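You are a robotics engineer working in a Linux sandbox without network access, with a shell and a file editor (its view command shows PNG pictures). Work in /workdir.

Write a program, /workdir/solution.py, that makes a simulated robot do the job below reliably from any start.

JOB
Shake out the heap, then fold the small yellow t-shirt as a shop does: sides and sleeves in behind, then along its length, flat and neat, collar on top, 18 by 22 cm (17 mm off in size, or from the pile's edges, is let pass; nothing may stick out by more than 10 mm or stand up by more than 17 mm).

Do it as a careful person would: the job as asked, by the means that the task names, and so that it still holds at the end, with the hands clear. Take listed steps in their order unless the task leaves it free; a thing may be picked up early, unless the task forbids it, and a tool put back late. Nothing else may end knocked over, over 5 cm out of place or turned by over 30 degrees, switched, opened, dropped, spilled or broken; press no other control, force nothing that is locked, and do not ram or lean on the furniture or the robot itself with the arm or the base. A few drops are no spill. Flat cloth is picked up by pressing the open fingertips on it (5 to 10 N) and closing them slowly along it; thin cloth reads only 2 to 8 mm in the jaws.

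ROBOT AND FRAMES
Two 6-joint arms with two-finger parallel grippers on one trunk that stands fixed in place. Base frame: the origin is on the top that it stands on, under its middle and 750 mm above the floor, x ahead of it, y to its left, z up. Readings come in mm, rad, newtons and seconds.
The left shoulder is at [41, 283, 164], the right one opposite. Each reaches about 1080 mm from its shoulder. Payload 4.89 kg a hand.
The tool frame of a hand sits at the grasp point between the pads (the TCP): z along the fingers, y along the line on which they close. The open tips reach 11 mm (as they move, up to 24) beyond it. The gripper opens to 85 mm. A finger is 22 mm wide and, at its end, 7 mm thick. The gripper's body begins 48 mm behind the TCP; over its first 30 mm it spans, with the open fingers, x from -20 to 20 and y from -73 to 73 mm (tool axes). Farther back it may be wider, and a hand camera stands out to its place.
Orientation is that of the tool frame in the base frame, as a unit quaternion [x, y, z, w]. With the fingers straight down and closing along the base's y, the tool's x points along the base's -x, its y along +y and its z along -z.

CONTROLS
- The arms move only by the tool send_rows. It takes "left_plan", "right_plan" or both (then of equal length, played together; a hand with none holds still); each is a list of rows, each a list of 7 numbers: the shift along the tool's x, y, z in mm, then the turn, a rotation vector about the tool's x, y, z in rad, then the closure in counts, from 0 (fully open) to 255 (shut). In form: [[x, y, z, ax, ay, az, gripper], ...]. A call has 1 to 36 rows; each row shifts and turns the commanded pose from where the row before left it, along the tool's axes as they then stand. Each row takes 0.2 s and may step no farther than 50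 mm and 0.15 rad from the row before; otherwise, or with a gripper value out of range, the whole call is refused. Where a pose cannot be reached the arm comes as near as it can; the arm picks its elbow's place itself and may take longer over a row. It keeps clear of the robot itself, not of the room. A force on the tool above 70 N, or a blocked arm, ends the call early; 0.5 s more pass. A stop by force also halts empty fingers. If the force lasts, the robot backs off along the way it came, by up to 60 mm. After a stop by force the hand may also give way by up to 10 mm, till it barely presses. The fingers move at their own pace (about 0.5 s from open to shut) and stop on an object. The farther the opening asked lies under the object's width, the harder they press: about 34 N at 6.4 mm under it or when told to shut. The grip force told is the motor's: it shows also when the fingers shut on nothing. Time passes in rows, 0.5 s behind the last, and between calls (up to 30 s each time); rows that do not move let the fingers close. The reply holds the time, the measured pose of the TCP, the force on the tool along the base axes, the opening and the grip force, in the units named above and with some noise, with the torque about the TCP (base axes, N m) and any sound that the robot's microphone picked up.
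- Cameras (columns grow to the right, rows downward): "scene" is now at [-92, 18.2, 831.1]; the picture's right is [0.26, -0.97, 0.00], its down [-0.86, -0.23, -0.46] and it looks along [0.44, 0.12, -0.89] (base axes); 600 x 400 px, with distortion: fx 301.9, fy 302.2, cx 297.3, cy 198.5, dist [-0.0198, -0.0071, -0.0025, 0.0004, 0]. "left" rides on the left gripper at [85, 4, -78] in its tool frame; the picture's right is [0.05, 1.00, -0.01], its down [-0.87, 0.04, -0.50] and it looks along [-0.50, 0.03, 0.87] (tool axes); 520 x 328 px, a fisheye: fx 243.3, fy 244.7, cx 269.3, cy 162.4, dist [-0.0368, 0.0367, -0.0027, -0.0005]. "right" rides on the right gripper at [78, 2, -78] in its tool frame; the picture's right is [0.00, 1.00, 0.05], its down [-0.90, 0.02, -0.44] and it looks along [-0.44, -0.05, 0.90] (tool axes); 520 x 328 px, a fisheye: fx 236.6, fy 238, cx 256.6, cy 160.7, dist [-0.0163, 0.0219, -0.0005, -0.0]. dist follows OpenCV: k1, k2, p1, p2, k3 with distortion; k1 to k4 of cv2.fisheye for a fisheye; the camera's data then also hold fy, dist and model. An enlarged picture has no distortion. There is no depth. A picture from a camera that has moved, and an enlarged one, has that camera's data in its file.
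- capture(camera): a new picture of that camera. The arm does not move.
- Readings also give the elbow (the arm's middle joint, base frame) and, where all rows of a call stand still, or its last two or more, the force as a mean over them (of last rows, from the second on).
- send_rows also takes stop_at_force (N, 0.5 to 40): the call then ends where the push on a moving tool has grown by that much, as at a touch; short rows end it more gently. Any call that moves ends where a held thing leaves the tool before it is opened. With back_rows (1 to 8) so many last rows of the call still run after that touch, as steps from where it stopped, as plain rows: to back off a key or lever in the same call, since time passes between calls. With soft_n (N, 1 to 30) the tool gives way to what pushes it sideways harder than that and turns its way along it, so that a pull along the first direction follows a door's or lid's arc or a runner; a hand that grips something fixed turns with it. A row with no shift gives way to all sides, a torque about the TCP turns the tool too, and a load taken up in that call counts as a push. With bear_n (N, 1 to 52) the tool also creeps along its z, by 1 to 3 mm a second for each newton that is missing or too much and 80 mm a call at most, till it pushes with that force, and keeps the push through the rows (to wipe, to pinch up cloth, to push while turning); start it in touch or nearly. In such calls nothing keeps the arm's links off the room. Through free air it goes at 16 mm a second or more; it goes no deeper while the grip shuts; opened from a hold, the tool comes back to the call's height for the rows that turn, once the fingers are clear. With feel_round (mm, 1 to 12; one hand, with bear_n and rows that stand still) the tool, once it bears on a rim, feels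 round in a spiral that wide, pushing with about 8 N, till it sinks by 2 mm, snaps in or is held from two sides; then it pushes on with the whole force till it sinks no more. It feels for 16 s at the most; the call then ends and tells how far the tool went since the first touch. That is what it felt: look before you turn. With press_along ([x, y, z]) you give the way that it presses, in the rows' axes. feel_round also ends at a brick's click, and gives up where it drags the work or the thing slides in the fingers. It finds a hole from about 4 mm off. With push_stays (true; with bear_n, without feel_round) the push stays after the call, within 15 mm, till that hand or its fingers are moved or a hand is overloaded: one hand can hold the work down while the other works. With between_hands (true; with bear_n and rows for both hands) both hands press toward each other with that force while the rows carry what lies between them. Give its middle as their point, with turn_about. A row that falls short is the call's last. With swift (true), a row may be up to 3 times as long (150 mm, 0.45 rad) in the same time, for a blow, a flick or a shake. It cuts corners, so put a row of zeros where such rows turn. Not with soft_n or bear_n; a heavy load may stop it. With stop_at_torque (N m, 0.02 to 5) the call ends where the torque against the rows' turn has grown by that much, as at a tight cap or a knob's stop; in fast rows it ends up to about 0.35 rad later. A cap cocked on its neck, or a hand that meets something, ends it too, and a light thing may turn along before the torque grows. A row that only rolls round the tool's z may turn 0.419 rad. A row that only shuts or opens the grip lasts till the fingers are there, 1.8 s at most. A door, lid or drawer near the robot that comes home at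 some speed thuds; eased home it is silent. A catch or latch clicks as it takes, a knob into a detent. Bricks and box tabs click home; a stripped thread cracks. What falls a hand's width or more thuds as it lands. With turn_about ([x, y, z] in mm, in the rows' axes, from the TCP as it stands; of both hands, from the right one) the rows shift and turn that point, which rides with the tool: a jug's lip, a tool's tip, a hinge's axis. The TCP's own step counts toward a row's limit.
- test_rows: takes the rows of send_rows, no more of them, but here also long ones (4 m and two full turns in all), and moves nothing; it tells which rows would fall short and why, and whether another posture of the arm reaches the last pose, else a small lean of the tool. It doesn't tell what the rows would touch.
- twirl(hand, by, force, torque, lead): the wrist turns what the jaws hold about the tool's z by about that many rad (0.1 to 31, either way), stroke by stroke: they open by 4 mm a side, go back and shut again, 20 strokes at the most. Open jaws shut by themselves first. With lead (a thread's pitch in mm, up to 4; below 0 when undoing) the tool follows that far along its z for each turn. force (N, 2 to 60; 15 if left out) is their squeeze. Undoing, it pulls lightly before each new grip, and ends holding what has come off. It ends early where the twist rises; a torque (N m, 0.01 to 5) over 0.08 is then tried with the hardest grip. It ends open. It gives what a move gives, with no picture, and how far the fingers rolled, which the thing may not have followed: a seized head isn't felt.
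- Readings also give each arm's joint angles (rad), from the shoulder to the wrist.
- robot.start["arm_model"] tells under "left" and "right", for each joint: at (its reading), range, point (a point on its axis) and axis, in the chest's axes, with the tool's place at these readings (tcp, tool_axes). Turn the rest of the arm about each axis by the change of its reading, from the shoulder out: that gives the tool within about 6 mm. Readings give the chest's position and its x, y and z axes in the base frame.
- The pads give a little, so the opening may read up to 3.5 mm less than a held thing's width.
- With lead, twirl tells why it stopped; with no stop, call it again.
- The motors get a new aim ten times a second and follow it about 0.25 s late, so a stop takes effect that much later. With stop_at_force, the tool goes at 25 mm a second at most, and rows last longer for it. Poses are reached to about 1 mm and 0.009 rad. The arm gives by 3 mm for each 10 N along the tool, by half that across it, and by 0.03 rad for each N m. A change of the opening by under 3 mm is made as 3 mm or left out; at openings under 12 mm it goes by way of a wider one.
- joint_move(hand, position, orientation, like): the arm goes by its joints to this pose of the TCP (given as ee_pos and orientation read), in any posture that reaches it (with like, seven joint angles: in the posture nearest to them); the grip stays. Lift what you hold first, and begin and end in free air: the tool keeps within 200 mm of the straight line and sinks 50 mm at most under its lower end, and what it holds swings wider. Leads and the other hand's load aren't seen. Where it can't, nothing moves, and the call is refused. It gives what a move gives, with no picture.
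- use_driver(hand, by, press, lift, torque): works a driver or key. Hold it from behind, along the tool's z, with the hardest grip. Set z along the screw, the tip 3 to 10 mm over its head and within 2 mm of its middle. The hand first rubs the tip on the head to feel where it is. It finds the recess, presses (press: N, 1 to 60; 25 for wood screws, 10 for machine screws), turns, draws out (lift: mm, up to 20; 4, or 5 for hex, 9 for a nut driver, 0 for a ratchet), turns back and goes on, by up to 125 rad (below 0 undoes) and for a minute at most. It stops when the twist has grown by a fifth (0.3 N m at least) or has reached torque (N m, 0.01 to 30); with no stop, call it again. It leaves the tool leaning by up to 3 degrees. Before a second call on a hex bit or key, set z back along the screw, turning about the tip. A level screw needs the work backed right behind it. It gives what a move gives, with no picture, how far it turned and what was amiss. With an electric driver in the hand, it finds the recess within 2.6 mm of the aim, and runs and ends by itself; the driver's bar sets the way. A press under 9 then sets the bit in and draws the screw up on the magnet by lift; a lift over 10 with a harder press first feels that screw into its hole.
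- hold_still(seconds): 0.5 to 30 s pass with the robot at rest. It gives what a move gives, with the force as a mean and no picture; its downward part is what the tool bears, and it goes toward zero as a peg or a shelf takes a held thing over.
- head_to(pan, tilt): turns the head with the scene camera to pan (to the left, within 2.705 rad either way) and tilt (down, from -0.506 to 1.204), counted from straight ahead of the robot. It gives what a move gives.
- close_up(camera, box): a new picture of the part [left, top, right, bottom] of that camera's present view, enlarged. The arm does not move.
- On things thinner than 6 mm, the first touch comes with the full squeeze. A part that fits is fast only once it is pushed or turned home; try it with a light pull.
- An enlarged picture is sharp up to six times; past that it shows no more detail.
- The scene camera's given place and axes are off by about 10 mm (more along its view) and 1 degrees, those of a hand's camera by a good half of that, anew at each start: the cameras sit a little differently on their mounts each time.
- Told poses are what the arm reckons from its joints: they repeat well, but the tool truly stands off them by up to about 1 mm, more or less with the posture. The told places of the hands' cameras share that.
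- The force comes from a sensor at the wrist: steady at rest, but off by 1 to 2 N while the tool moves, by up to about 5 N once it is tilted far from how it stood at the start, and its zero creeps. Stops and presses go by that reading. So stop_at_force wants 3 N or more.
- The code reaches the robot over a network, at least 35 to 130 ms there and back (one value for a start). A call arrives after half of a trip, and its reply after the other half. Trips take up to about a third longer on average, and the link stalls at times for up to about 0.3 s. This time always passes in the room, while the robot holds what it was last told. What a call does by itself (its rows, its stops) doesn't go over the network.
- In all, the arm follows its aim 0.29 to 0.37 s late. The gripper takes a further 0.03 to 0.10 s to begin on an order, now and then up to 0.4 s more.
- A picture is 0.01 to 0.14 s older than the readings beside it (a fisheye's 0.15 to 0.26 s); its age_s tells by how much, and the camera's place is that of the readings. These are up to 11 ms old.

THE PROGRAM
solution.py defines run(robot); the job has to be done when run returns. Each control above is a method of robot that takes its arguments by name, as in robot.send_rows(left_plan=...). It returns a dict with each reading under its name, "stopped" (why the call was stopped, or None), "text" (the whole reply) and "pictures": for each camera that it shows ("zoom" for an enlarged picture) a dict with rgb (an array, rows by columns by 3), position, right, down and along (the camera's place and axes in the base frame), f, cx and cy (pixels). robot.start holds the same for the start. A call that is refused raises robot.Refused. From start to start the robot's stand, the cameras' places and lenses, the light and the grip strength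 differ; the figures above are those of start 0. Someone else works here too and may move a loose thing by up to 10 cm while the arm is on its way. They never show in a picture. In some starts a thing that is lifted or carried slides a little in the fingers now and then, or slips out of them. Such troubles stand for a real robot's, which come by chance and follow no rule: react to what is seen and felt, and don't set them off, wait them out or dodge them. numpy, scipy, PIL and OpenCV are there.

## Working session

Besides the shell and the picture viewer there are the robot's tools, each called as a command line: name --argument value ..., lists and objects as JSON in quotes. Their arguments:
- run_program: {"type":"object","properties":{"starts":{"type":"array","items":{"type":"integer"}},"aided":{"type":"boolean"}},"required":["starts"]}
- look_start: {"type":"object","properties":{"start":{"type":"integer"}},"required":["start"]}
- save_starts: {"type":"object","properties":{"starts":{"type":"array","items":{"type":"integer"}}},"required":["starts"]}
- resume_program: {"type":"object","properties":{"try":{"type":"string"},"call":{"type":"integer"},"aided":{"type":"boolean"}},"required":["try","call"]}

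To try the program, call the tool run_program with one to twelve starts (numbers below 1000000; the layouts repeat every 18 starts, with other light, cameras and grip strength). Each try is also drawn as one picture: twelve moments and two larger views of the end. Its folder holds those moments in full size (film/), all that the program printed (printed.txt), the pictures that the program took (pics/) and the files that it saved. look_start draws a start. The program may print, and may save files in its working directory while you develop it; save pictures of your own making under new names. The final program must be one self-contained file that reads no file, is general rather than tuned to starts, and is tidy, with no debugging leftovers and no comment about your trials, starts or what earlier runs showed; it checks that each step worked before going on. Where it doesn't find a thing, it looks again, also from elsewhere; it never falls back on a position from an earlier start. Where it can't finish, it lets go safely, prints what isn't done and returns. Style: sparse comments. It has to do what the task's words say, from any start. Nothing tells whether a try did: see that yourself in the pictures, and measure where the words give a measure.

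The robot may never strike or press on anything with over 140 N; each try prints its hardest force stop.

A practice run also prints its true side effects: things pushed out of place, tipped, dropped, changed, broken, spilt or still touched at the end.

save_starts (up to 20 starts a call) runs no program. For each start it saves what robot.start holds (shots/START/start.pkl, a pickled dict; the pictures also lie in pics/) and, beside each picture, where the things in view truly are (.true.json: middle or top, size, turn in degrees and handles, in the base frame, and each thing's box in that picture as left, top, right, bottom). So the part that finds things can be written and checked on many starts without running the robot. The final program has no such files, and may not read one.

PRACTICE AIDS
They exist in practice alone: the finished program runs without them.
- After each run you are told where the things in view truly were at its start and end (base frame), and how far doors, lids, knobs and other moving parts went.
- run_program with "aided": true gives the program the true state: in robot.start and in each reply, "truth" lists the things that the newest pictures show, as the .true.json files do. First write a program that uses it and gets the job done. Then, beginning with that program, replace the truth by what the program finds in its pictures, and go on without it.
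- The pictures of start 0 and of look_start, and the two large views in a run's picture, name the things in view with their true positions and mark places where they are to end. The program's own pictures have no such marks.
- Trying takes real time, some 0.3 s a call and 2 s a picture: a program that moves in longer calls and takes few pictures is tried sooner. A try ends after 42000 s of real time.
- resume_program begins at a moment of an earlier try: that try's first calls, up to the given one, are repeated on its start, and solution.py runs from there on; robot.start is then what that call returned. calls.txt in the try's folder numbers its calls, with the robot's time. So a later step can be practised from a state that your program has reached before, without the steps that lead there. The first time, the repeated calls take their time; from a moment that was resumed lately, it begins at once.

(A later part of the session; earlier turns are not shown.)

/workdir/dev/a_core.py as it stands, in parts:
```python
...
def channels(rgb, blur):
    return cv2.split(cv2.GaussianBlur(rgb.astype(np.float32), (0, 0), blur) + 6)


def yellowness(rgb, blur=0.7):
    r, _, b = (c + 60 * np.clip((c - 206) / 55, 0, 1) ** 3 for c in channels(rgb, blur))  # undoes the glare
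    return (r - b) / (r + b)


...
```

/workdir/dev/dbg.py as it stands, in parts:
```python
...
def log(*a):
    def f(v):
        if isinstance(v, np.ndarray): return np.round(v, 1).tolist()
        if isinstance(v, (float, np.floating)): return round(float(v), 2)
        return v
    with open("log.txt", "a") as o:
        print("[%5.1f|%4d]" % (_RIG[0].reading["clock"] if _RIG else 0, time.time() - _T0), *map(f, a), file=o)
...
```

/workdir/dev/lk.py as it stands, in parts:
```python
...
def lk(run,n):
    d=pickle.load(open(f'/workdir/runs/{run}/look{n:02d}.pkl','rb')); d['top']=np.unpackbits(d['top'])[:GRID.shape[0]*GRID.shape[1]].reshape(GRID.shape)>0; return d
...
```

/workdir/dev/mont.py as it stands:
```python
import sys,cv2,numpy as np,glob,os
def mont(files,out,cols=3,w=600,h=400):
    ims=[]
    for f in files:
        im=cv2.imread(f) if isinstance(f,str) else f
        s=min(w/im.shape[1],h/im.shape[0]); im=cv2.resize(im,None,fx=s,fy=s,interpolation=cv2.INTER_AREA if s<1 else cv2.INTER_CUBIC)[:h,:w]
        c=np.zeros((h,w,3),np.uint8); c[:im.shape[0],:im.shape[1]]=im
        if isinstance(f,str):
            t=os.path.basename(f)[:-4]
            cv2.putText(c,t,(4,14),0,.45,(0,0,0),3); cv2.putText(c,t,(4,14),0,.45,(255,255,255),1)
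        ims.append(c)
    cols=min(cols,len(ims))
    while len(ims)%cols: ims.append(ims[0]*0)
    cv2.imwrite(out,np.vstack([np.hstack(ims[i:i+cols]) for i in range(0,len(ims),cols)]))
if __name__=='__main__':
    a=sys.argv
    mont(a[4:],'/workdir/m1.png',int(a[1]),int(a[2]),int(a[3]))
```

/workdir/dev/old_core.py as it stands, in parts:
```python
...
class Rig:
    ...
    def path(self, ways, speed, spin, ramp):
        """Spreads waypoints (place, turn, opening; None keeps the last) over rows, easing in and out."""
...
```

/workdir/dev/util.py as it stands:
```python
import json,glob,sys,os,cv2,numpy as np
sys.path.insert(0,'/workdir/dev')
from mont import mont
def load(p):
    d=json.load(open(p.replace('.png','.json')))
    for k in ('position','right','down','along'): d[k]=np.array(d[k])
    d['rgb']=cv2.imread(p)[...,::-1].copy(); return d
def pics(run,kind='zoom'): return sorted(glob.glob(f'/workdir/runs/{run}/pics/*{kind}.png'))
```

View /workdir/m1.png

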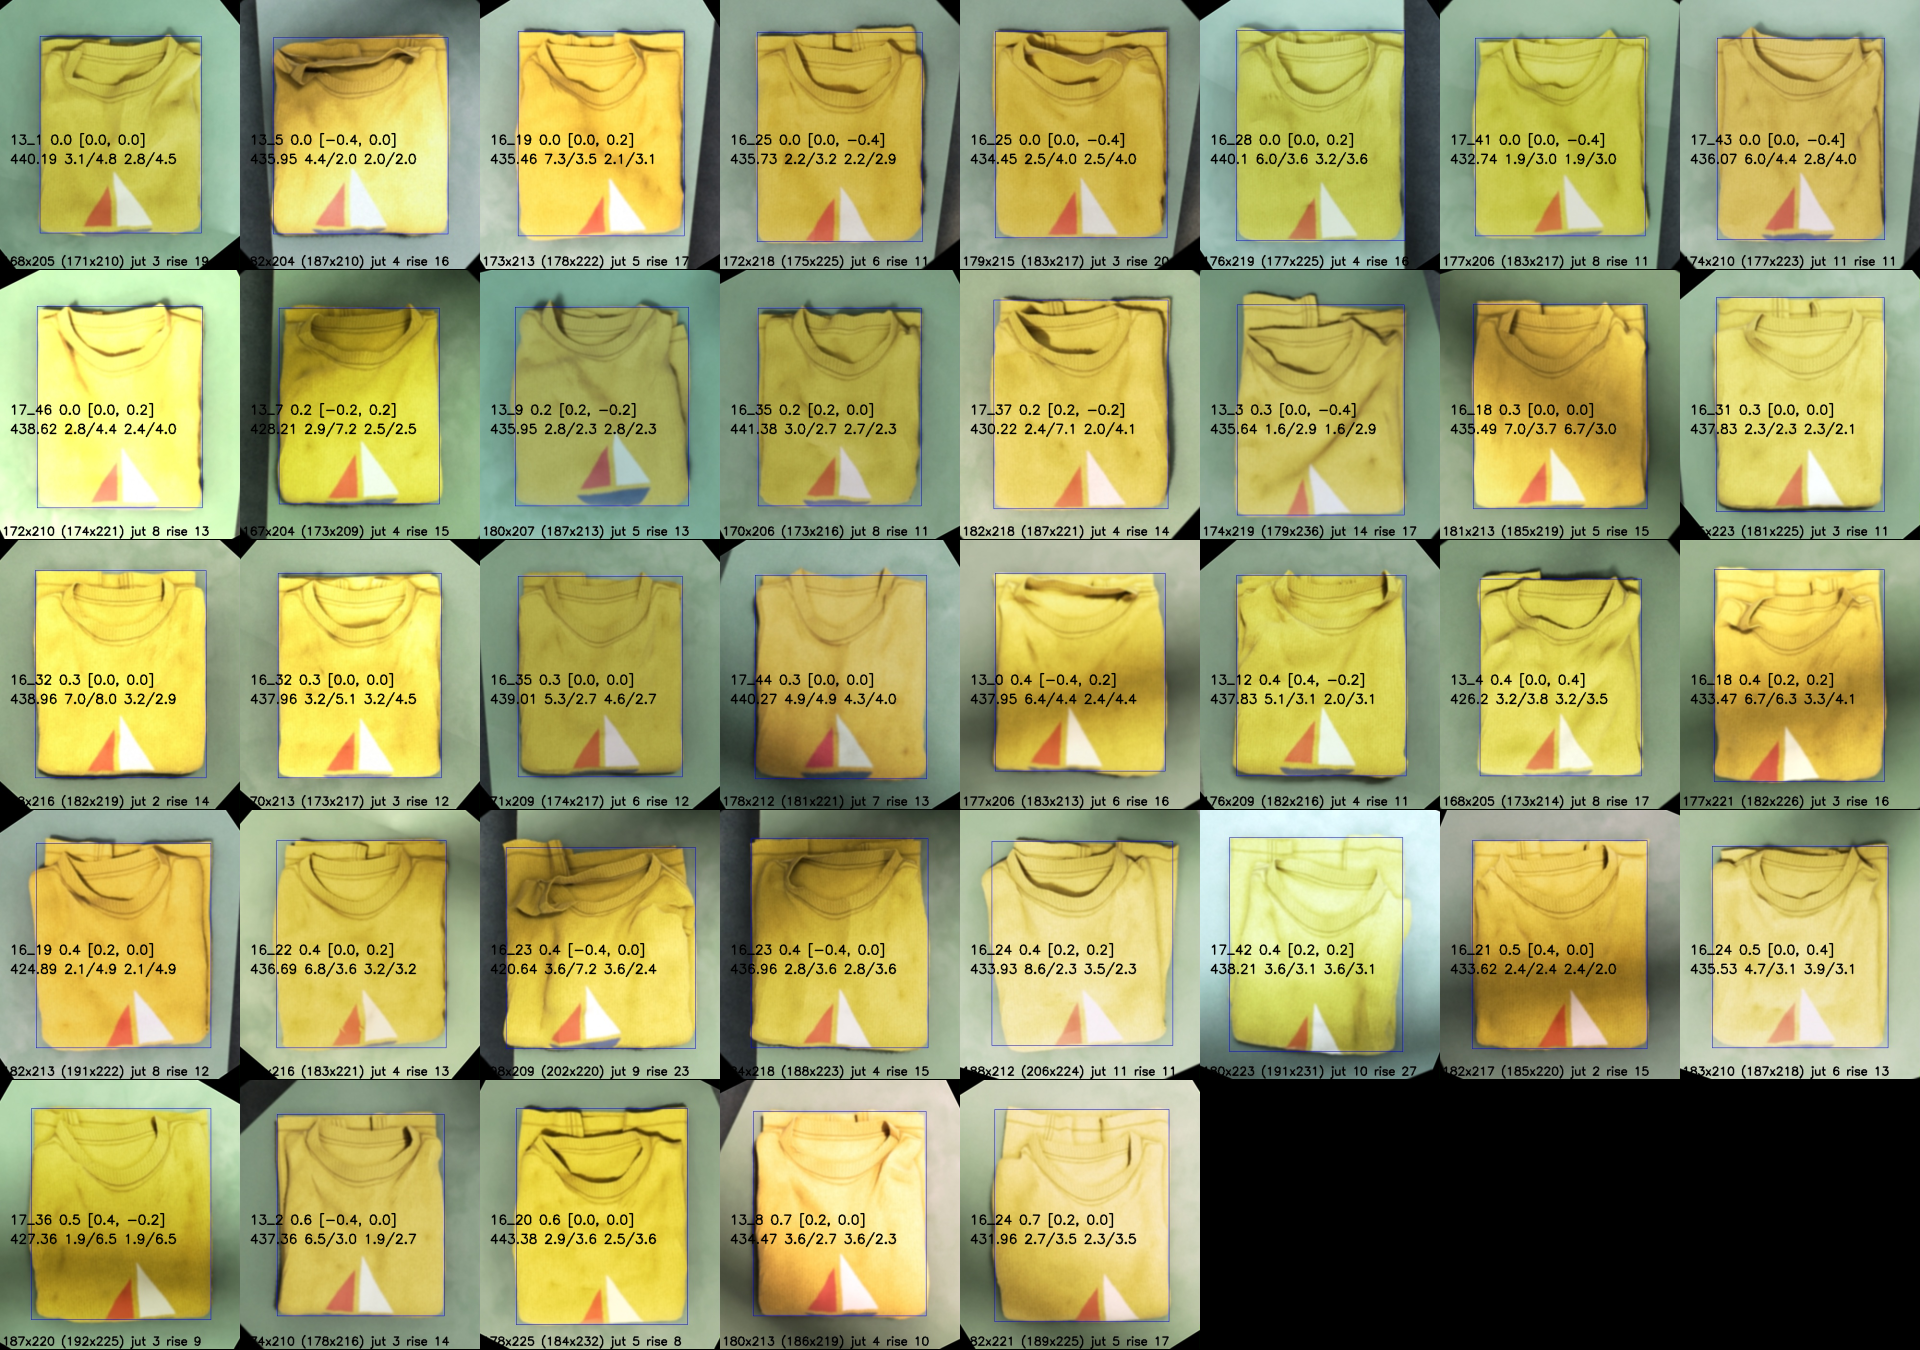

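```bash
cd /workdir && sed -n '/look 2/,/look 3/p' runs/017_start42/log.txt | cut -c1-400; grep -E "survey|SETBACK|down|pinched|ACT|lay" runs/017_start40/log.txt | cut -c1-230; python dev/mont.py 5 380 380 runs/017_start42/v0{5,6,7}.jpg runs/017_start40/v*.jpg runs/017_start39/v0{4,5,6,7}.jpg runs/017_start38/v06.jpg runs/017_start47/v0{4,5}.jpg
```

```text
[126.7| 837] look 2 0.55 233.71
[126.7| 837] strip [93, 92, 93, 92, 92, 89, 89, 88, 87, 89, 87, 87, 85, 85, 88, 88, 89, 88, 88, 86, 85, 87, 88] [-88, -89, -91, -91, -92, -93, -93, -92, -90, -90, -89, -89, -88, -88, -89, -88, -86, -87, -87, -85, -85, -85, -85] [-5, -4, -3, -2, 2, 0, 1, 1, 0, 0, 0]
[126.7| 837] top 438.21 [[68.0, 423.5], [-68.0, 420.5]]
[126.7| 837] ACT 6 fold 0.4 [0.2, 0.2] [406.7, 216.7] [281.2, 164.3] [533.8, -108.2] [406.0, -154.9]
[129.7| 839] astray 0.0
[131.5| 849] down l [405.1, 236.3, 19.9] F[-0.4, 0.7, 1.5] w36.4 r [269.6, 179.1, 18.1] F[-0.1, 0.3, 3.3] w36.4 
[133.9| 881] pinched l [410.9, 221.3, 20.3] F[-1.9, 2.7, 10.4] w3.6 r [275.7, 165.3, 19.9] F[0.0, 2.4, 6.5] w3.1 
[137.8| 939] folded l [542.0, -113.5, 29.0] F[0.2, -0.5, 2.3] w3.6 r [405.2, -164.5, 28.0] F[-0.3, 1.5, 2.1] w3.1 
[141.3| 964] look 3 0.28 None
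[ 19.8|  23] survey [-3.1999999999999993, -3.899808112829657] [0.0044, 0.0008, -0.0034, -3.9214, 3.2328, -8.3837] [-0.2, 0.3, 0.4, -0.3, -0.2, 0.0]
[ 19.8|  25] ACT 1 tip [462.0, 134.0]
[ 25.6|  30] down l [463.8, 138.7, 21.9] F[0.1, 0.0, 0.1] w36.4 r [418.6, -428.6, 364.6] F[0.0, 0.3, 0.1] w35.6 
[ 27.9|  32] pinched l [462.6, 135.1, 20.8] F[0.9, 4.0, 5.8] w0.0 r [418.6, -428.6, 364.6] F[0.0, 0.1, 0.2] w35.6 
[ 27.9|  32] SETBACK the left hand holds no cloth []
[ 31.6|  37] ACT 2 tip [294.0, -78.0]
[ 37.6|  72] down l [420.7, 429.6, 361.1] F[-0.5, -0.6, -0.4] w37.6 r [291.0, -77.9, 26.7] F[0.0, -0.7, 3.3] w40.3 stopped in row 7 (right hand): the force
[ 39.9| 109] pinched l [420.6, 429.5, 361.1] F[-0.4, -0.5, -0.1] w37.6 r [295.3, -76.8, 27.5] F[-2.0, -1.5, 6.9] w2.9 
[ 45.3| 170] lay 0 31.03 [322.2, 231.8] 3.18 [-0.0, 1.0]
[ 54.2| 245] ACT 3 ends [302.0, 232.0] [352.0, -168.0]
[ 60.2| 267] down l [300.6, 236.0, 22.3] F[-0.3, -0.1, 2.0] w34.7 r [352.1, -162.0, 21.5] F[0.1, 0.4, 1.1] w38.9 stopped in row 7 (left hand): the force 
[ 63.0| 310] pinched l [301.4, 231.5, 23.6] F[0.0, 0.1, 2.8] w3.2 r [352.7, -167.0, 23.2] F[0.3, 0.7, 2.2] w3.2 
[ 71.0| 442] lay 0 26.42 [260.9, -219.3] 1.99 [-0.9, -0.4]
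[ 79.4| 543] ACT 4 ends [456.0, 140.0] [352.0, -416.0]
[ 83.8| 552] down l [457.5, 145.2, 21.9] F[0.0, -0.2, -0.2] w39.2 r [352.3, -413.2, 22.6] F[-0.4, 0.0, 0.5] w40.3 
[ 86.7| 580] pinched l [457.0, 141.6, 20.9] F[-1.8, 3.2, 7.9] w0.4 r [351.5, -418.0, 22.5] F[1.1, 1.6, 2.5] w3.2 
[ 86.7| 580] SETBACK the left hand holds no cloth []
[ 90.6| 603] ACT 5 tip [448.0, -220.0]
[ 93.1| 605] SETBACK the shirt has been moved []
[ 96.3| 609] ACT 6 ends [422.0, 30.0] [348.0, -410.0]
[100.7| 618] down l [423.0, 33.9, 21.6] F[-1.5, 0.8, 7.7] w40.9 r [349.7, -400.7, 22.5] F[-1.0, 0.2, 4.0] w40.3 
[103.0| 644] pinched l [421.8, 28.6, 23.2] F[0.5, 2.4, 8.7] w2.9 r [348.6, -405.1, 23.8] F[0.8, 0.7, 6.0] w3.6 
[110.5| 735] lay 0 26.42 [266.1, -217.0] 1.99 [-0.9, -0.4]
[119.5| 829] ACT 7 ('corner', 'yoke', 1) [180.0, -6.0] [458.0, -192.0]
[124.6| 845] down l [176.8, -3.9, 22.2] F[-0.2, -0.3, 0.5] w31.1 r [452.2, -189.7, 22.0] F[0.1, -0.1, 1.0] w39.6 
[127.5| 884] pinched l [180.6, -6.6, 22.4] F[-1.9, 0.4, 8.6] w4.3 r [456.4, -191.3, 22.9] F[-3.0, 1.1, 9.0] w4.0 
[134.2| 974] lay 1 32.68 [188.2, -0.5] 1.99 [-0.9, -0.4]
[142.7|1066] ACT 8 ('corner', 'neck', 1) [320.0, 216.0] [370.0, -186.0]
[146.9|1074] down l [319.7, 220.7, 21.7] F[0.1, -0.3, 1.7] w40.9 r [370.5, -182.5, 22.2] F[-0.2, 0.0, 0.6] w40.0 
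[149.8|1104] pinched l [320.8, 215.7, 23.5] F[0.2, -0.4, 2.2] w2.3 r [371.4, -187.0, 22.3] F[0.3, 0.3, 3.7] w4.0 
[155.4|1161] lay -1 28.89 [462.6, -54.5] 1.85 [1.0, 0.3]
[163.9|1224] ACT 9 ends [460.0, 138.0] [238.0, -286.0]
[170.9|1235] down l [462.6, 142.8, 19.4] F[-0.2, 1.0, 3.8] w39.6 r [245.3, -273.7, 23.4] F[-1.6, -0.5, 4.7] w39.2 
[173.4|1260] pinched l [461.1, 139.5, 21.0] F[0.6, 3.9, 7.7] w0.0 r [244.5, -277.2, 24.8] F[0.5, 1.8, 6.3] w3.6 
[173.4|1260] SETBACK the left hand holds no cloth []
[181.6|1326] ACT 10 ('corner', 'shoulder', 1) [170.0, 12.0] [340.0, -294.0]
[186.8|1341] down l [166.3, 15.7, 21.9] F[-1.0, 0.0, 2.1] w40.3 r [336.8, -290.4, 21.4] F[0.0, 0.3, 5.1] w37.3 
[189.7|1373] pinched l [168.8, 11.2, 23.0] F[-1.0, 3.1, 12.8] w2.9 r [338.9, -295.0, 23.0] F[-0.8, 0.1, -1.3] w3.2 
[197.0|1440] lay 1 30.7 [191.6, -33.9] 1.99 [-0.9, -0.4]
```

View /workdir/m1.png

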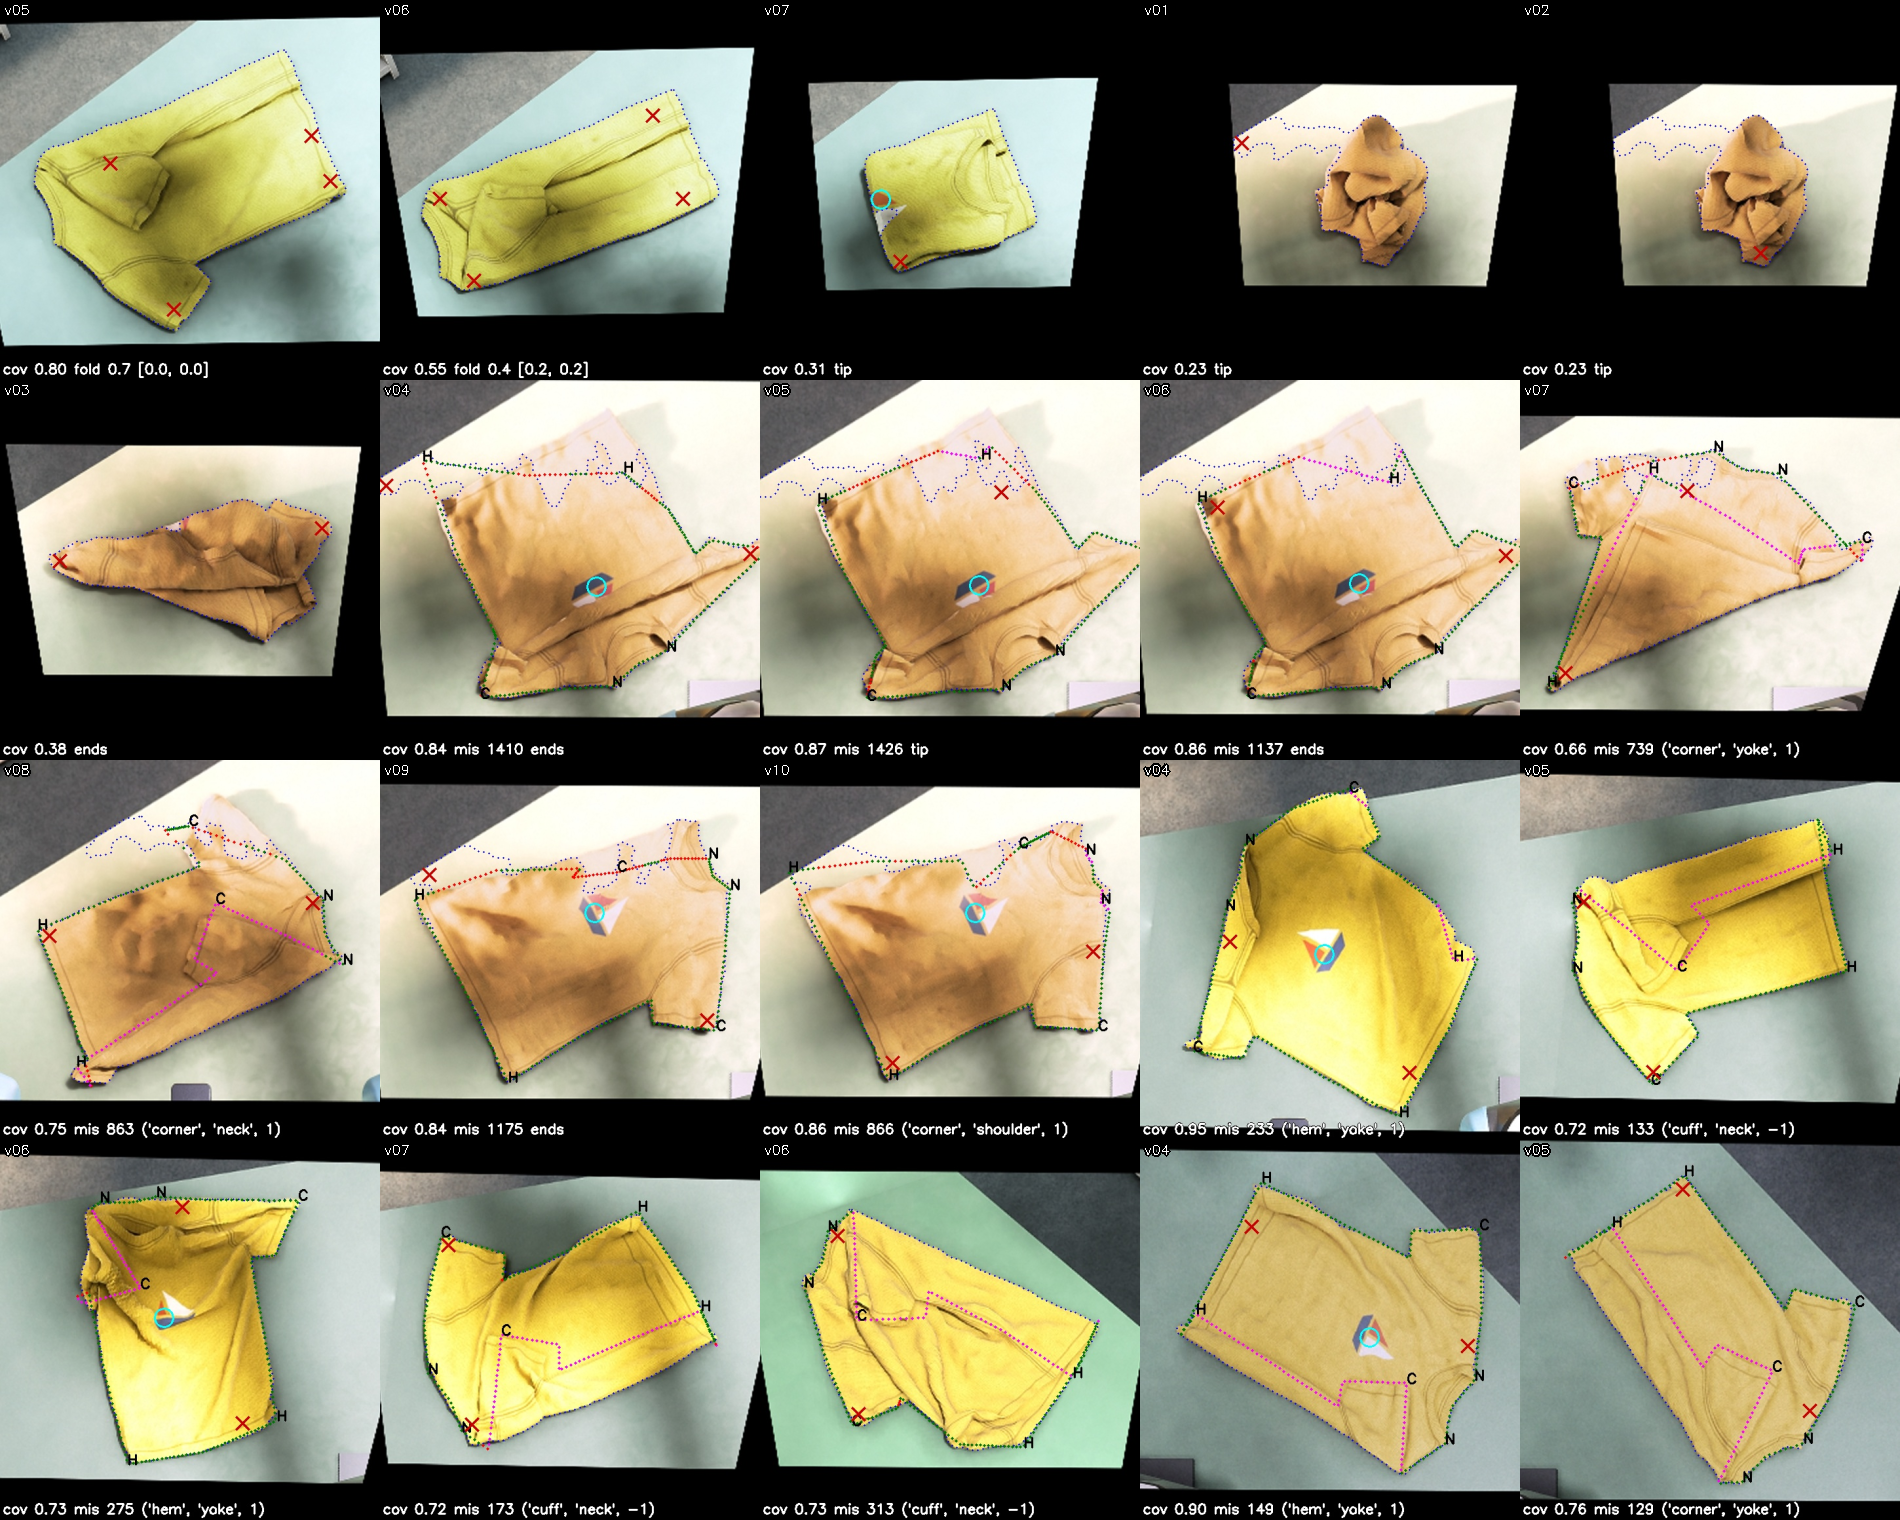

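```bash
cd /workdir && cat > dev/t21.py <<'E'
exec(open('/workdir/dev/lk.py').read())
ims=[]
cm=lambda v,a,b: cv2.applyColorMap(np.clip((v-a)/(b-a)*255,0,255).astype(np.uint8),cv2.COLORMAP_TURBO)
for n,k in (('017_start40',4),('017_start40',9),('016_start24',57),('013_start14',4)):
    d=lk(n,k); rgb=d['pic']['rgb']; r,g,b=channels(rgb,.7); print(d['tone'])
    ims+=[rgb[...,::-1].copy(),cm(yellowness(rgb),-.1,.7),cm(np.log(r/g),-.15,.25)]
mont(ims,'/workdir/m1.png',3,600,400)
d=lk('017_start40',4); rgb=cv2.GaussianBlur(d['pic']['rgb'],(0,0),1.5); print(rgb.shape)
for y in range(10,rgb.shape[0],18): print(y,*[rgb[y,x] for x in range(30,rgb.shape[1],70)])
E
python dev/t21.py; ls runs/017_start40 | head -50 | tr '\n' ' '
```

```text
0.051123038
0.051123038
0.048382185
log.txt look01.pkl look02.pkl look03.pkl look04.pkl look05.pkl look06.pkl look07.pkl look08.pkl look09.pkl look10.pkl pics printed.txt solution.py v01.jpg v02.jpg v03.jpg v04.jpg v05.jpg v06.jpg v07.jpg v08.jpg v09.jpg v10.jpg Traceback (most recent call last):
  File "/workdir/dev/t21.py", line 5, in <module>
    d=lk(n,k); rgb=d['pic']['rgb']; r,g,b=channels(rgb,.7); print(d['tone'])
  File "<string>", line 6, in lk
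FileNotFoundError: [Errno 2] No such file or directory: '/workdir/runs/013_start14/look04.pkl'
```

View /workdir/m1.png

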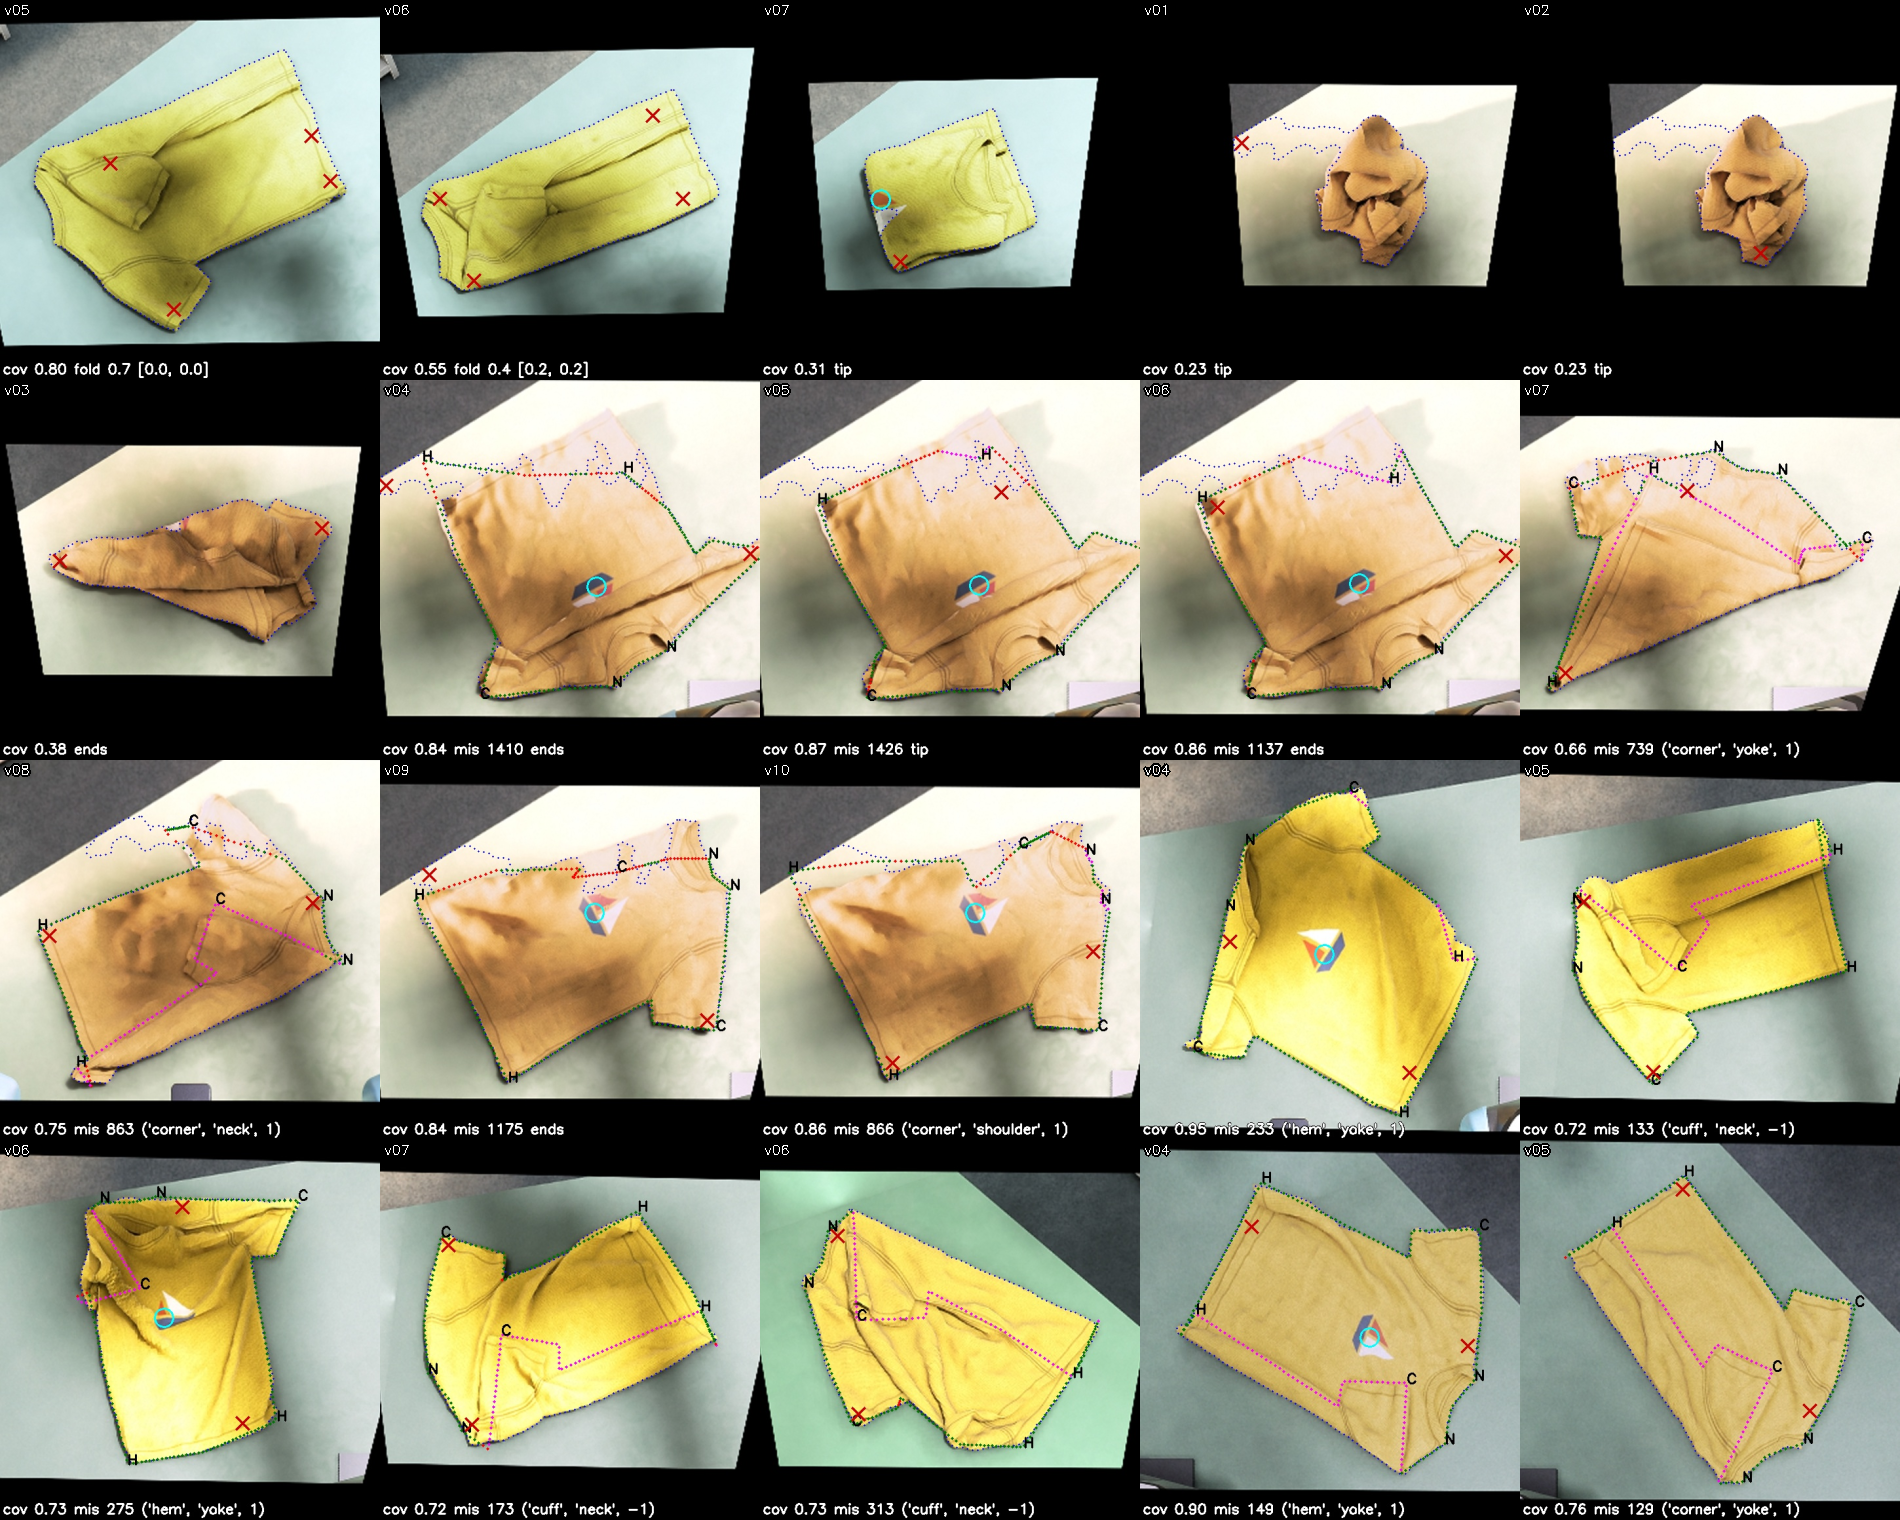

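save_starts --starts '[40,42,100,101,102,103,104,105,106,107,108,109,110,111,112,113,114,115,116,117]'

```text
shots/40: start.pkl, pics/000_scene.true.json, pics/000_right.true.json, pics/000_left.true.json
shots/42: start.pkl, pics/000_scene.true.json, pics/000_right.true.json, pics/000_left.true.json
shots/100: start.pkl, pics/000_scene.true.json, pics/000_right.true.json, pics/000_left.true.json
shots/101: start.pkl, pics/000_scene.true.json, pics/000_right.true.json, pics/000_left.true.json
shots/102: start.pkl, pics/000_scene.true.json, pics/000_right.true.json, pics/000_left.true.json
shots/103: start.pkl, pics/000_scene.true.json, pics/000_right.true.json, pics/000_left.true.json
shots/104: start.pkl, pics/000_scene.true.json, pics/000_right.true.json, pics/000_left.true.json
shots/105: start.pkl, pics/000_scene.true.json, pics/000_right.true.json, pics/000_left.true.json
shots/106: start.pkl, pics/000_scene.true.json, pics/000_right.true.json, pics/000_left.true.json
shots/107: start.pkl, pics/000_scene.true.json, pics/000_right.true.json, pics/000_left.true.json
shots/108: start.pkl, pics/000_scene.true.json, pics/000_right.true.json, pics/000_left.true.json
shots/109: start.pkl, pics/000_scene.true.json, pics/000_right.true.json, pics/000_left.true.json
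shots/110: start.pkl, pics/000_scene.true.json, pics/000_right.true.json, pics/000_left.true.json
shots/111: start.pkl, pics/000_scene.true.json, pics/000_right.true.json, pics/000_left.true.json
shots/112: start.pkl, pics/000_scene.true.json, pics/000_right.true.json, pics/000_left.true.json
shots/113: start.pkl, pics/000_scene.true.json, pics/000_right.true.json, pics/000_left.true.json
shots/114: start.pkl, pics/000_scene.true.json, pics/000_right.true.json, pics/000_left.true.json
shots/115: start.pkl, pics/000_scene.true.json, pics/000_right.true.json, pics/000_left.true.json
shots/116: start.pkl, pics/000_scene.true.json, pics/000_right.true.json, pics/000_left.true.json
shots/117: start.pkl, pics/000_scene.true.json, pics/000_right.true.json, pics/000_left.true.json
```

save_starts --starts '[118,119,120,121,122,123,124,125,126,127,128,129,130,131,132,133,134,135,136,137]'

```text
shots/118: start.pkl, pics/000_scene.true.json, pics/000_right.true.json, pics/000_left.true.json
shots/119: start.pkl, pics/000_scene.true.json, pics/000_right.true.json, pics/000_left.true.json
shots/120: start.pkl, pics/000_scene.true.json, pics/000_right.true.json, pics/000_left.true.json
shots/121: start.pkl, pics/000_scene.true.json, pics/000_right.true.json, pics/000_left.true.json
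shots/122: start.pkl, pics/000_scene.true.json, pics/000_right.true.json, pics/000_left.true.json
shots/123: start.pkl, pics/000_scene.true.json, pics/000_right.true.json, pics/000_left.true.json
shots/124: start.pkl, pics/000_scene.true.json, pics/000_right.true.json, pics/000_left.true.json
shots/125: start.pkl, pics/000_scene.true.json, pics/000_right.true.json, pics/000_left.true.json
shots/126: start.pkl, pics/000_scene.true.json, pics/000_right.true.json, pics/000_left.true.json
shots/127: start.pkl, pics/000_scene.true.json, pics/000_right.true.json, pics/000_left.true.json
shots/128: start.pkl, pics/000_scene.true.json, pics/000_right.true.json, pics/000_left.true.json
shots/129: start.pkl, pics/000_scene.true.json, pics/000_right.true.json, pics/000_left.true.json
shots/130: start.pkl, pics/000_scene.true.json, pics/000_right.true.json, pics/000_left.true.json
shots/131: start.pkl, pics/000_scene.true.json, pics/000_right.true.json, pics/000_left.true.json
shots/132: start.pkl, pics/000_scene.true.json, pics/000_right.true.json, pics/000_left.true.json
shots/133: start.pkl, pics/000_scene.true.json, pics/000_right.true.json, pics/000_left.true.json
shots/134: start.pkl, pics/000_scene.true.json, pics/000_right.true.json, pics/000_left.true.json
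shots/135: start.pkl, pics/000_scene.true.json, pics/000_right.true.json, pics/000_left.true.json
shots/136: start.pkl, pics/000_scene.true.json, pics/000_right.true.json, pics/000_left.true.json
shots/137: start.pkl, pics/000_scene.true.json, pics/000_right.true.json, pics/000_left.true.json
```

save_starts --starts '[138,139,140,141,142,143,144,145,146,147,148,149,150,151,152,153,154,155,156,157]'

```text
shots/138: start.pkl, pics/000_scene.true.json, pics/000_right.true.json, pics/000_left.true.json
shots/139: start.pkl, pics/000_scene.true.json, pics/000_right.true.json, pics/000_left.true.json
shots/140: start.pkl, pics/000_scene.true.json, pics/000_right.true.json, pics/000_left.true.json
shots/141: start.pkl, pics/000_scene.true.json, pics/000_right.true.json, pics/000_left.true.json
shots/142: start.pkl, pics/000_scene.true.json, pics/000_right.true.json, pics/000_left.true.json
shots/143: start.pkl, pics/000_scene.true.json, pics/000_right.true.json, pics/000_left.true.json
shots/144: start.pkl, pics/000_scene.true.json, pics/000_right.true.json, pics/000_left.true.json
shots/145: start.pkl, pics/000_scene.true.json, pics/000_right.true.json, pics/000_left.true.json
shots/146: start.pkl, pics/000_scene.true.json, pics/000_right.true.json, pics/000_left.true.json
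shots/147: start.pkl, pics/000_scene.true.json, pics/000_right.true.json, pics/000_left.true.json
shots/148: start.pkl, pics/000_scene.true.json, pics/000_right.true.json, pics/000_left.true.json
shots/149: start.pkl, pics/000_scene.true.json, pics/000_right.true.json, pics/000_left.true.json
shots/150: start.pkl, pics/000_scene.true.json, pics/000_right.true.json, pics/000_left.true.json
shots/151: start.pkl, pics/000_scene.true.json, pics/000_right.true.json, pics/000_left.true.json
shots/152: start.pkl, pics/000_scene.true.json, pics/000_right.true.json, pics/000_left.true.json
shots/153: start.pkl, pics/000_scene.true.json, pics/000_right.true.json, pics/000_left.true.json
shots/154: start.pkl, pics/000_scene.true.json, pics/000_right.true.json, pics/000_left.true.json
shots/155: start.pkl, pics/000_scene.true.json, pics/000_right.true.json, pics/000_left.true.json
shots/156: start.pkl, pics/000_scene.true.json, pics/000_right.true.json, pics/000_left.true.json
shots/157: start.pkl, pics/000_scene.true.json, pics/000_right.true.json, pics/000_left.true.json
```

save_starts --starts '[158,159,160,161,162,163,164,165,166,167,168,169,170,171,172,173,174,175,176,177]'

```text
shots/158: start.pkl, pics/000_scene.true.json, pics/000_right.true.json, pics/000_left.true.json
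shots/159: start.pkl, pics/000_scene.true.json, pics/000_right.true.json, pics/000_left.true.json
shots/160: start.pkl, pics/000_scene.true.json, pics/000_right.true.json, pics/000_left.true.json
shots/161: start.pkl, pics/000_scene.true.json, pics/000_right.true.json, pics/000_left.true.json
shots/162: start.pkl, pics/000_scene.true.json, pics/000_right.true.json, pics/000_left.true.json
shots/163: start.pkl, pics/000_scene.true.json, pics/000_right.true.json, pics/000_left.true.json
shots/164: start.pkl, pics/000_scene.true.json, pics/000_right.true.json, pics/000_left.true.json
shots/165: start.pkl, pics/000_scene.true.json, pics/000_right.true.json, pics/000_left.true.json
shots/166: start.pkl, pics/000_scene.true.json, pics/000_right.true.json, pics/000_left.true.json
shots/167: start.pkl, pics/000_scene.true.json, pics/000_right.true.json, pics/000_left.true.json
shots/168: start.pkl, pics/000_scene.true.json, pics/000_right.true.json, pics/000_left.true.json
shots/169: start.pkl, pics/000_scene.true.json, pics/000_right.true.json, pics/000_left.true.json
shots/170: start.pkl, pics/000_scene.true.json, pics/000_right.true.json, pics/000_left.true.json
shots/171: start.pkl, pics/000_scene.true.json, pics/000_right.true.json, pics/000_left.true.json
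shots/172: start.pkl, pics/000_scene.true.json, pics/000_right.true.json, pics/000_left.true.json
shots/173: start.pkl, pics/000_scene.true.json, pics/000_right.true.json, pics/000_left.true.json
shots/174: start.pkl, pics/000_scene.true.json, pics/000_right.true.json, pics/000_left.true.json
shots/175: start.pkl, pics/000_scene.true.json, pics/000_right.true.json, pics/000_left.true.json
shots/176: start.pkl, pics/000_scene.true.json, pics/000_right.true.json, pics/000_left.true.json
shots/177: start.pkl, pics/000_scene.true.json, pics/000_right.true.json, pics/000_left.true.json
```

save_starts --starts '[178,179,180,181,182,183,184,185,186,187,188,189,190,191,192,193,194,195,196,197]'

```text
shots/178: start.pkl, pics/000_scene.true.json, pics/000_right.true.json, pics/000_left.true.json
shots/179: start.pkl, pics/000_scene.true.json, pics/000_right.true.json, pics/000_left.true.json
shots/180: start.pkl, pics/000_scene.true.json, pics/000_right.true.json, pics/000_left.true.json
shots/181: start.pkl, pics/000_scene.true.json, pics/000_right.true.json, pics/000_left.true.json
shots/182: start.pkl, pics/000_scene.true.json, pics/000_right.true.json, pics/000_left.true.json
shots/183: start.pkl, pics/000_scene.true.json, pics/000_right.true.json, pics/000_left.true.json
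shots/184: start.pkl, pics/000_scene.true.json, pics/000_right.true.json, pics/000_left.true.json
shots/185: start.pkl, pics/000_scene.true.json, pics/000_right.true.json, pics/000_left.true.json
shots/186: start.pkl, pics/000_scene.true.json, pics/000_right.true.json, pics/000_left.true.json
shots/187: start.pkl, pics/000_scene.true.json, pics/000_right.true.json, pics/000_left.true.json
shots/188: start.pkl, pics/000_scene.true.json, pics/000_right.true.json, pics/000_left.true.json
shots/189: start.pkl, pics/000_scene.true.json, pics/000_right.true.json, pics/000_left.true.json
shots/190: start.pkl, pics/000_scene.true.json, pics/000_right.true.json, pics/000_left.true.json
shots/191: start.pkl, pics/000_scene.true.json, pics/000_right.true.json, pics/000_left.true.json
shots/192: start.pkl, pics/000_scene.true.json, pics/000_right.true.json, pics/000_left.true.json
shots/193: start.pkl, pics/000_scene.true.json, pics/000_right.true.json, pics/000_left.true.json
shots/194: start.pkl, pics/000_scene.true.json, pics/000_right.true.json, pics/000_left.true.json
shots/195: start.pkl, pics/000_scene.true.json, pics/000_right.true.json, pics/000_left.true.json
shots/196: start.pkl, pics/000_scene.true.json, pics/000_right.true.json, pics/000_left.true.json
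shots/197: start.pkl, pics/000_scene.true.json, pics/000_right.true.json, pics/000_left.true.json
```

```bash
cd /workdir && sed -i "s/('013_start14',4)/('012_start14',4)/" dev/t21.py && python dev/t21.py; python - <<'E'
import sys; sys.path.insert(0,'/workdir/dev')
from mont import mont
import cv2
ims=[]
for n in [40,42]+list(range(100,198)):
    im=cv2.resize(cv2.imread(f'/workdir/shots/{n}/pics/000_scene.png'),(192,128),interpolation=cv2.INTER_AREA); cv2.putText(im,str(n),(2,14),0,.5,(0,0,255),2); ims.append(im)
mont(ims,'/workdir/m2.png',10,192,128)
E
```

```text
0.051123038
0.051123038
0.048382185
0.093227744
(396, 600, 3)
10 [84 84 83] [95 92 94] [107 103 103] [255 255 247] [255 255 245] [255 255 248] [255 255 245] [253 248 235] [144 129 127]
28 [91 89 90] [93 91 92] [254 254 243] [255 255 248] [247 242 228] [255 255 247] [255 253 241] [251 248 236] [247 245 232]
46 [92 90 92] [96 94 94] [255 254 241] [255 252 237] [243 225 205] [255 255 244] [255 252 239] [254 249 239] [249 246 234]
64 [89 87 89] [255 250 234] [255 252 236] [247 223 198] [246 229 222] [255 254 242] [253 249 236] [252 247 237] [250 248 237]
82 [94 91 92] [255 244 224] [247 226 209] [246 227 216] [246 226 212] [244 241 228] [251 248 237] [251 248 237] [251 248 237]
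100 [251 236 211] [244 231 201] [241 197 132] [246 228 216] [247 222 198] [242 239 226] [252 247 237] [252 249 237] [251 247 237]
118 [238 222 189] [138  93  52] [247 209 163] [247 223 202] [247 218 185] [242 236 224] [249 244 234] [250 246 235] [250 246 236]
136 [219 206 165] [244 201 146] [235 186 115] [247 213 171] [246 209 165] [246 220 191] [246 242 229] [251 246 236] [249 245 235]
154 [204 194 153] [247 219 196] [204 152  83] [231 185 115] [240 199 138] [247 220 190] [243 238 226] [250 245 235] [249 245 234]
172 [189 180 144] [135 117  89] [202 150  84] [224 173  96] [236 191 120] [247 216 177] [244 213 176] [245 241 230] [244 241 229]
190 [170 163 133] [127 122  97] [195 140  77] [206 152  84] [226 177 101] [235 190 136] [236 195 138] [244 240 229] [247 243 233]
208 [150 147 121] [113 114  93] [205 147  83] [167 114  64] [149 122 103] [244 208 157] [246 209 160] [245 241 229] [243 241 228]
226 [131 133 112] [112 114  93] [182 126  72] [139  95  52] [197 137 107] [140  90  49] [243 207 158] [250 245 237] [243 240 227]
244 [134 137 114] [102 103  82] [168 116  65] [128  86  47] [180 127  71] [240 199 138] [204 192 168] [251 245 238] [248 244 234]
262 [131 135 113] [ 98 101  83] [181 127  72] [134  92  52] [174 122  68] [229 181 116] [240 234 224] [249 244 235] [250 245 238]
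280 [132 138 117] [116 121 102] [172 120  67] [192 138  79] [192 138  78] [190 150  97] [243 237 227] [249 243 235] [249 244 236]
298 [141 147 127] [137 142 122] [217 168  95] [155 109  61] [190 137  78] [228 186 124] [238 235 222] [247 242 233] [248 243 234]
316 [157 163 142] [154 160 139] [164 109  60] [178 127  72] [188 137  78] [149 146 125] [240 236 225] [240 238 225] [249 244 236]
334 [169 175 152] [172 178 154] [234 191 120] [217 167  93] [174 122  67] [203 203 182] [244 239 230] [243 239 230] [240 237 225]
352 [180 185 161] [186 194 167] [235 191 120] [199 154  90] [71 70 58] [223 221 206] [195 190 184] [236 223 236] [141 131 126]
370 [188 194 169] [200 206 183] [81 77 65] [155 155 140] [114 118 100] [216 216 199] [232 229 218] [132 128 109] [63 56 55]
388 [197 202 178] [205 209 187] [213 214 195] [163 167 147] [118 120 102] [196 200 177] [120 101  72] [177 160 157] [230 213 215]
```

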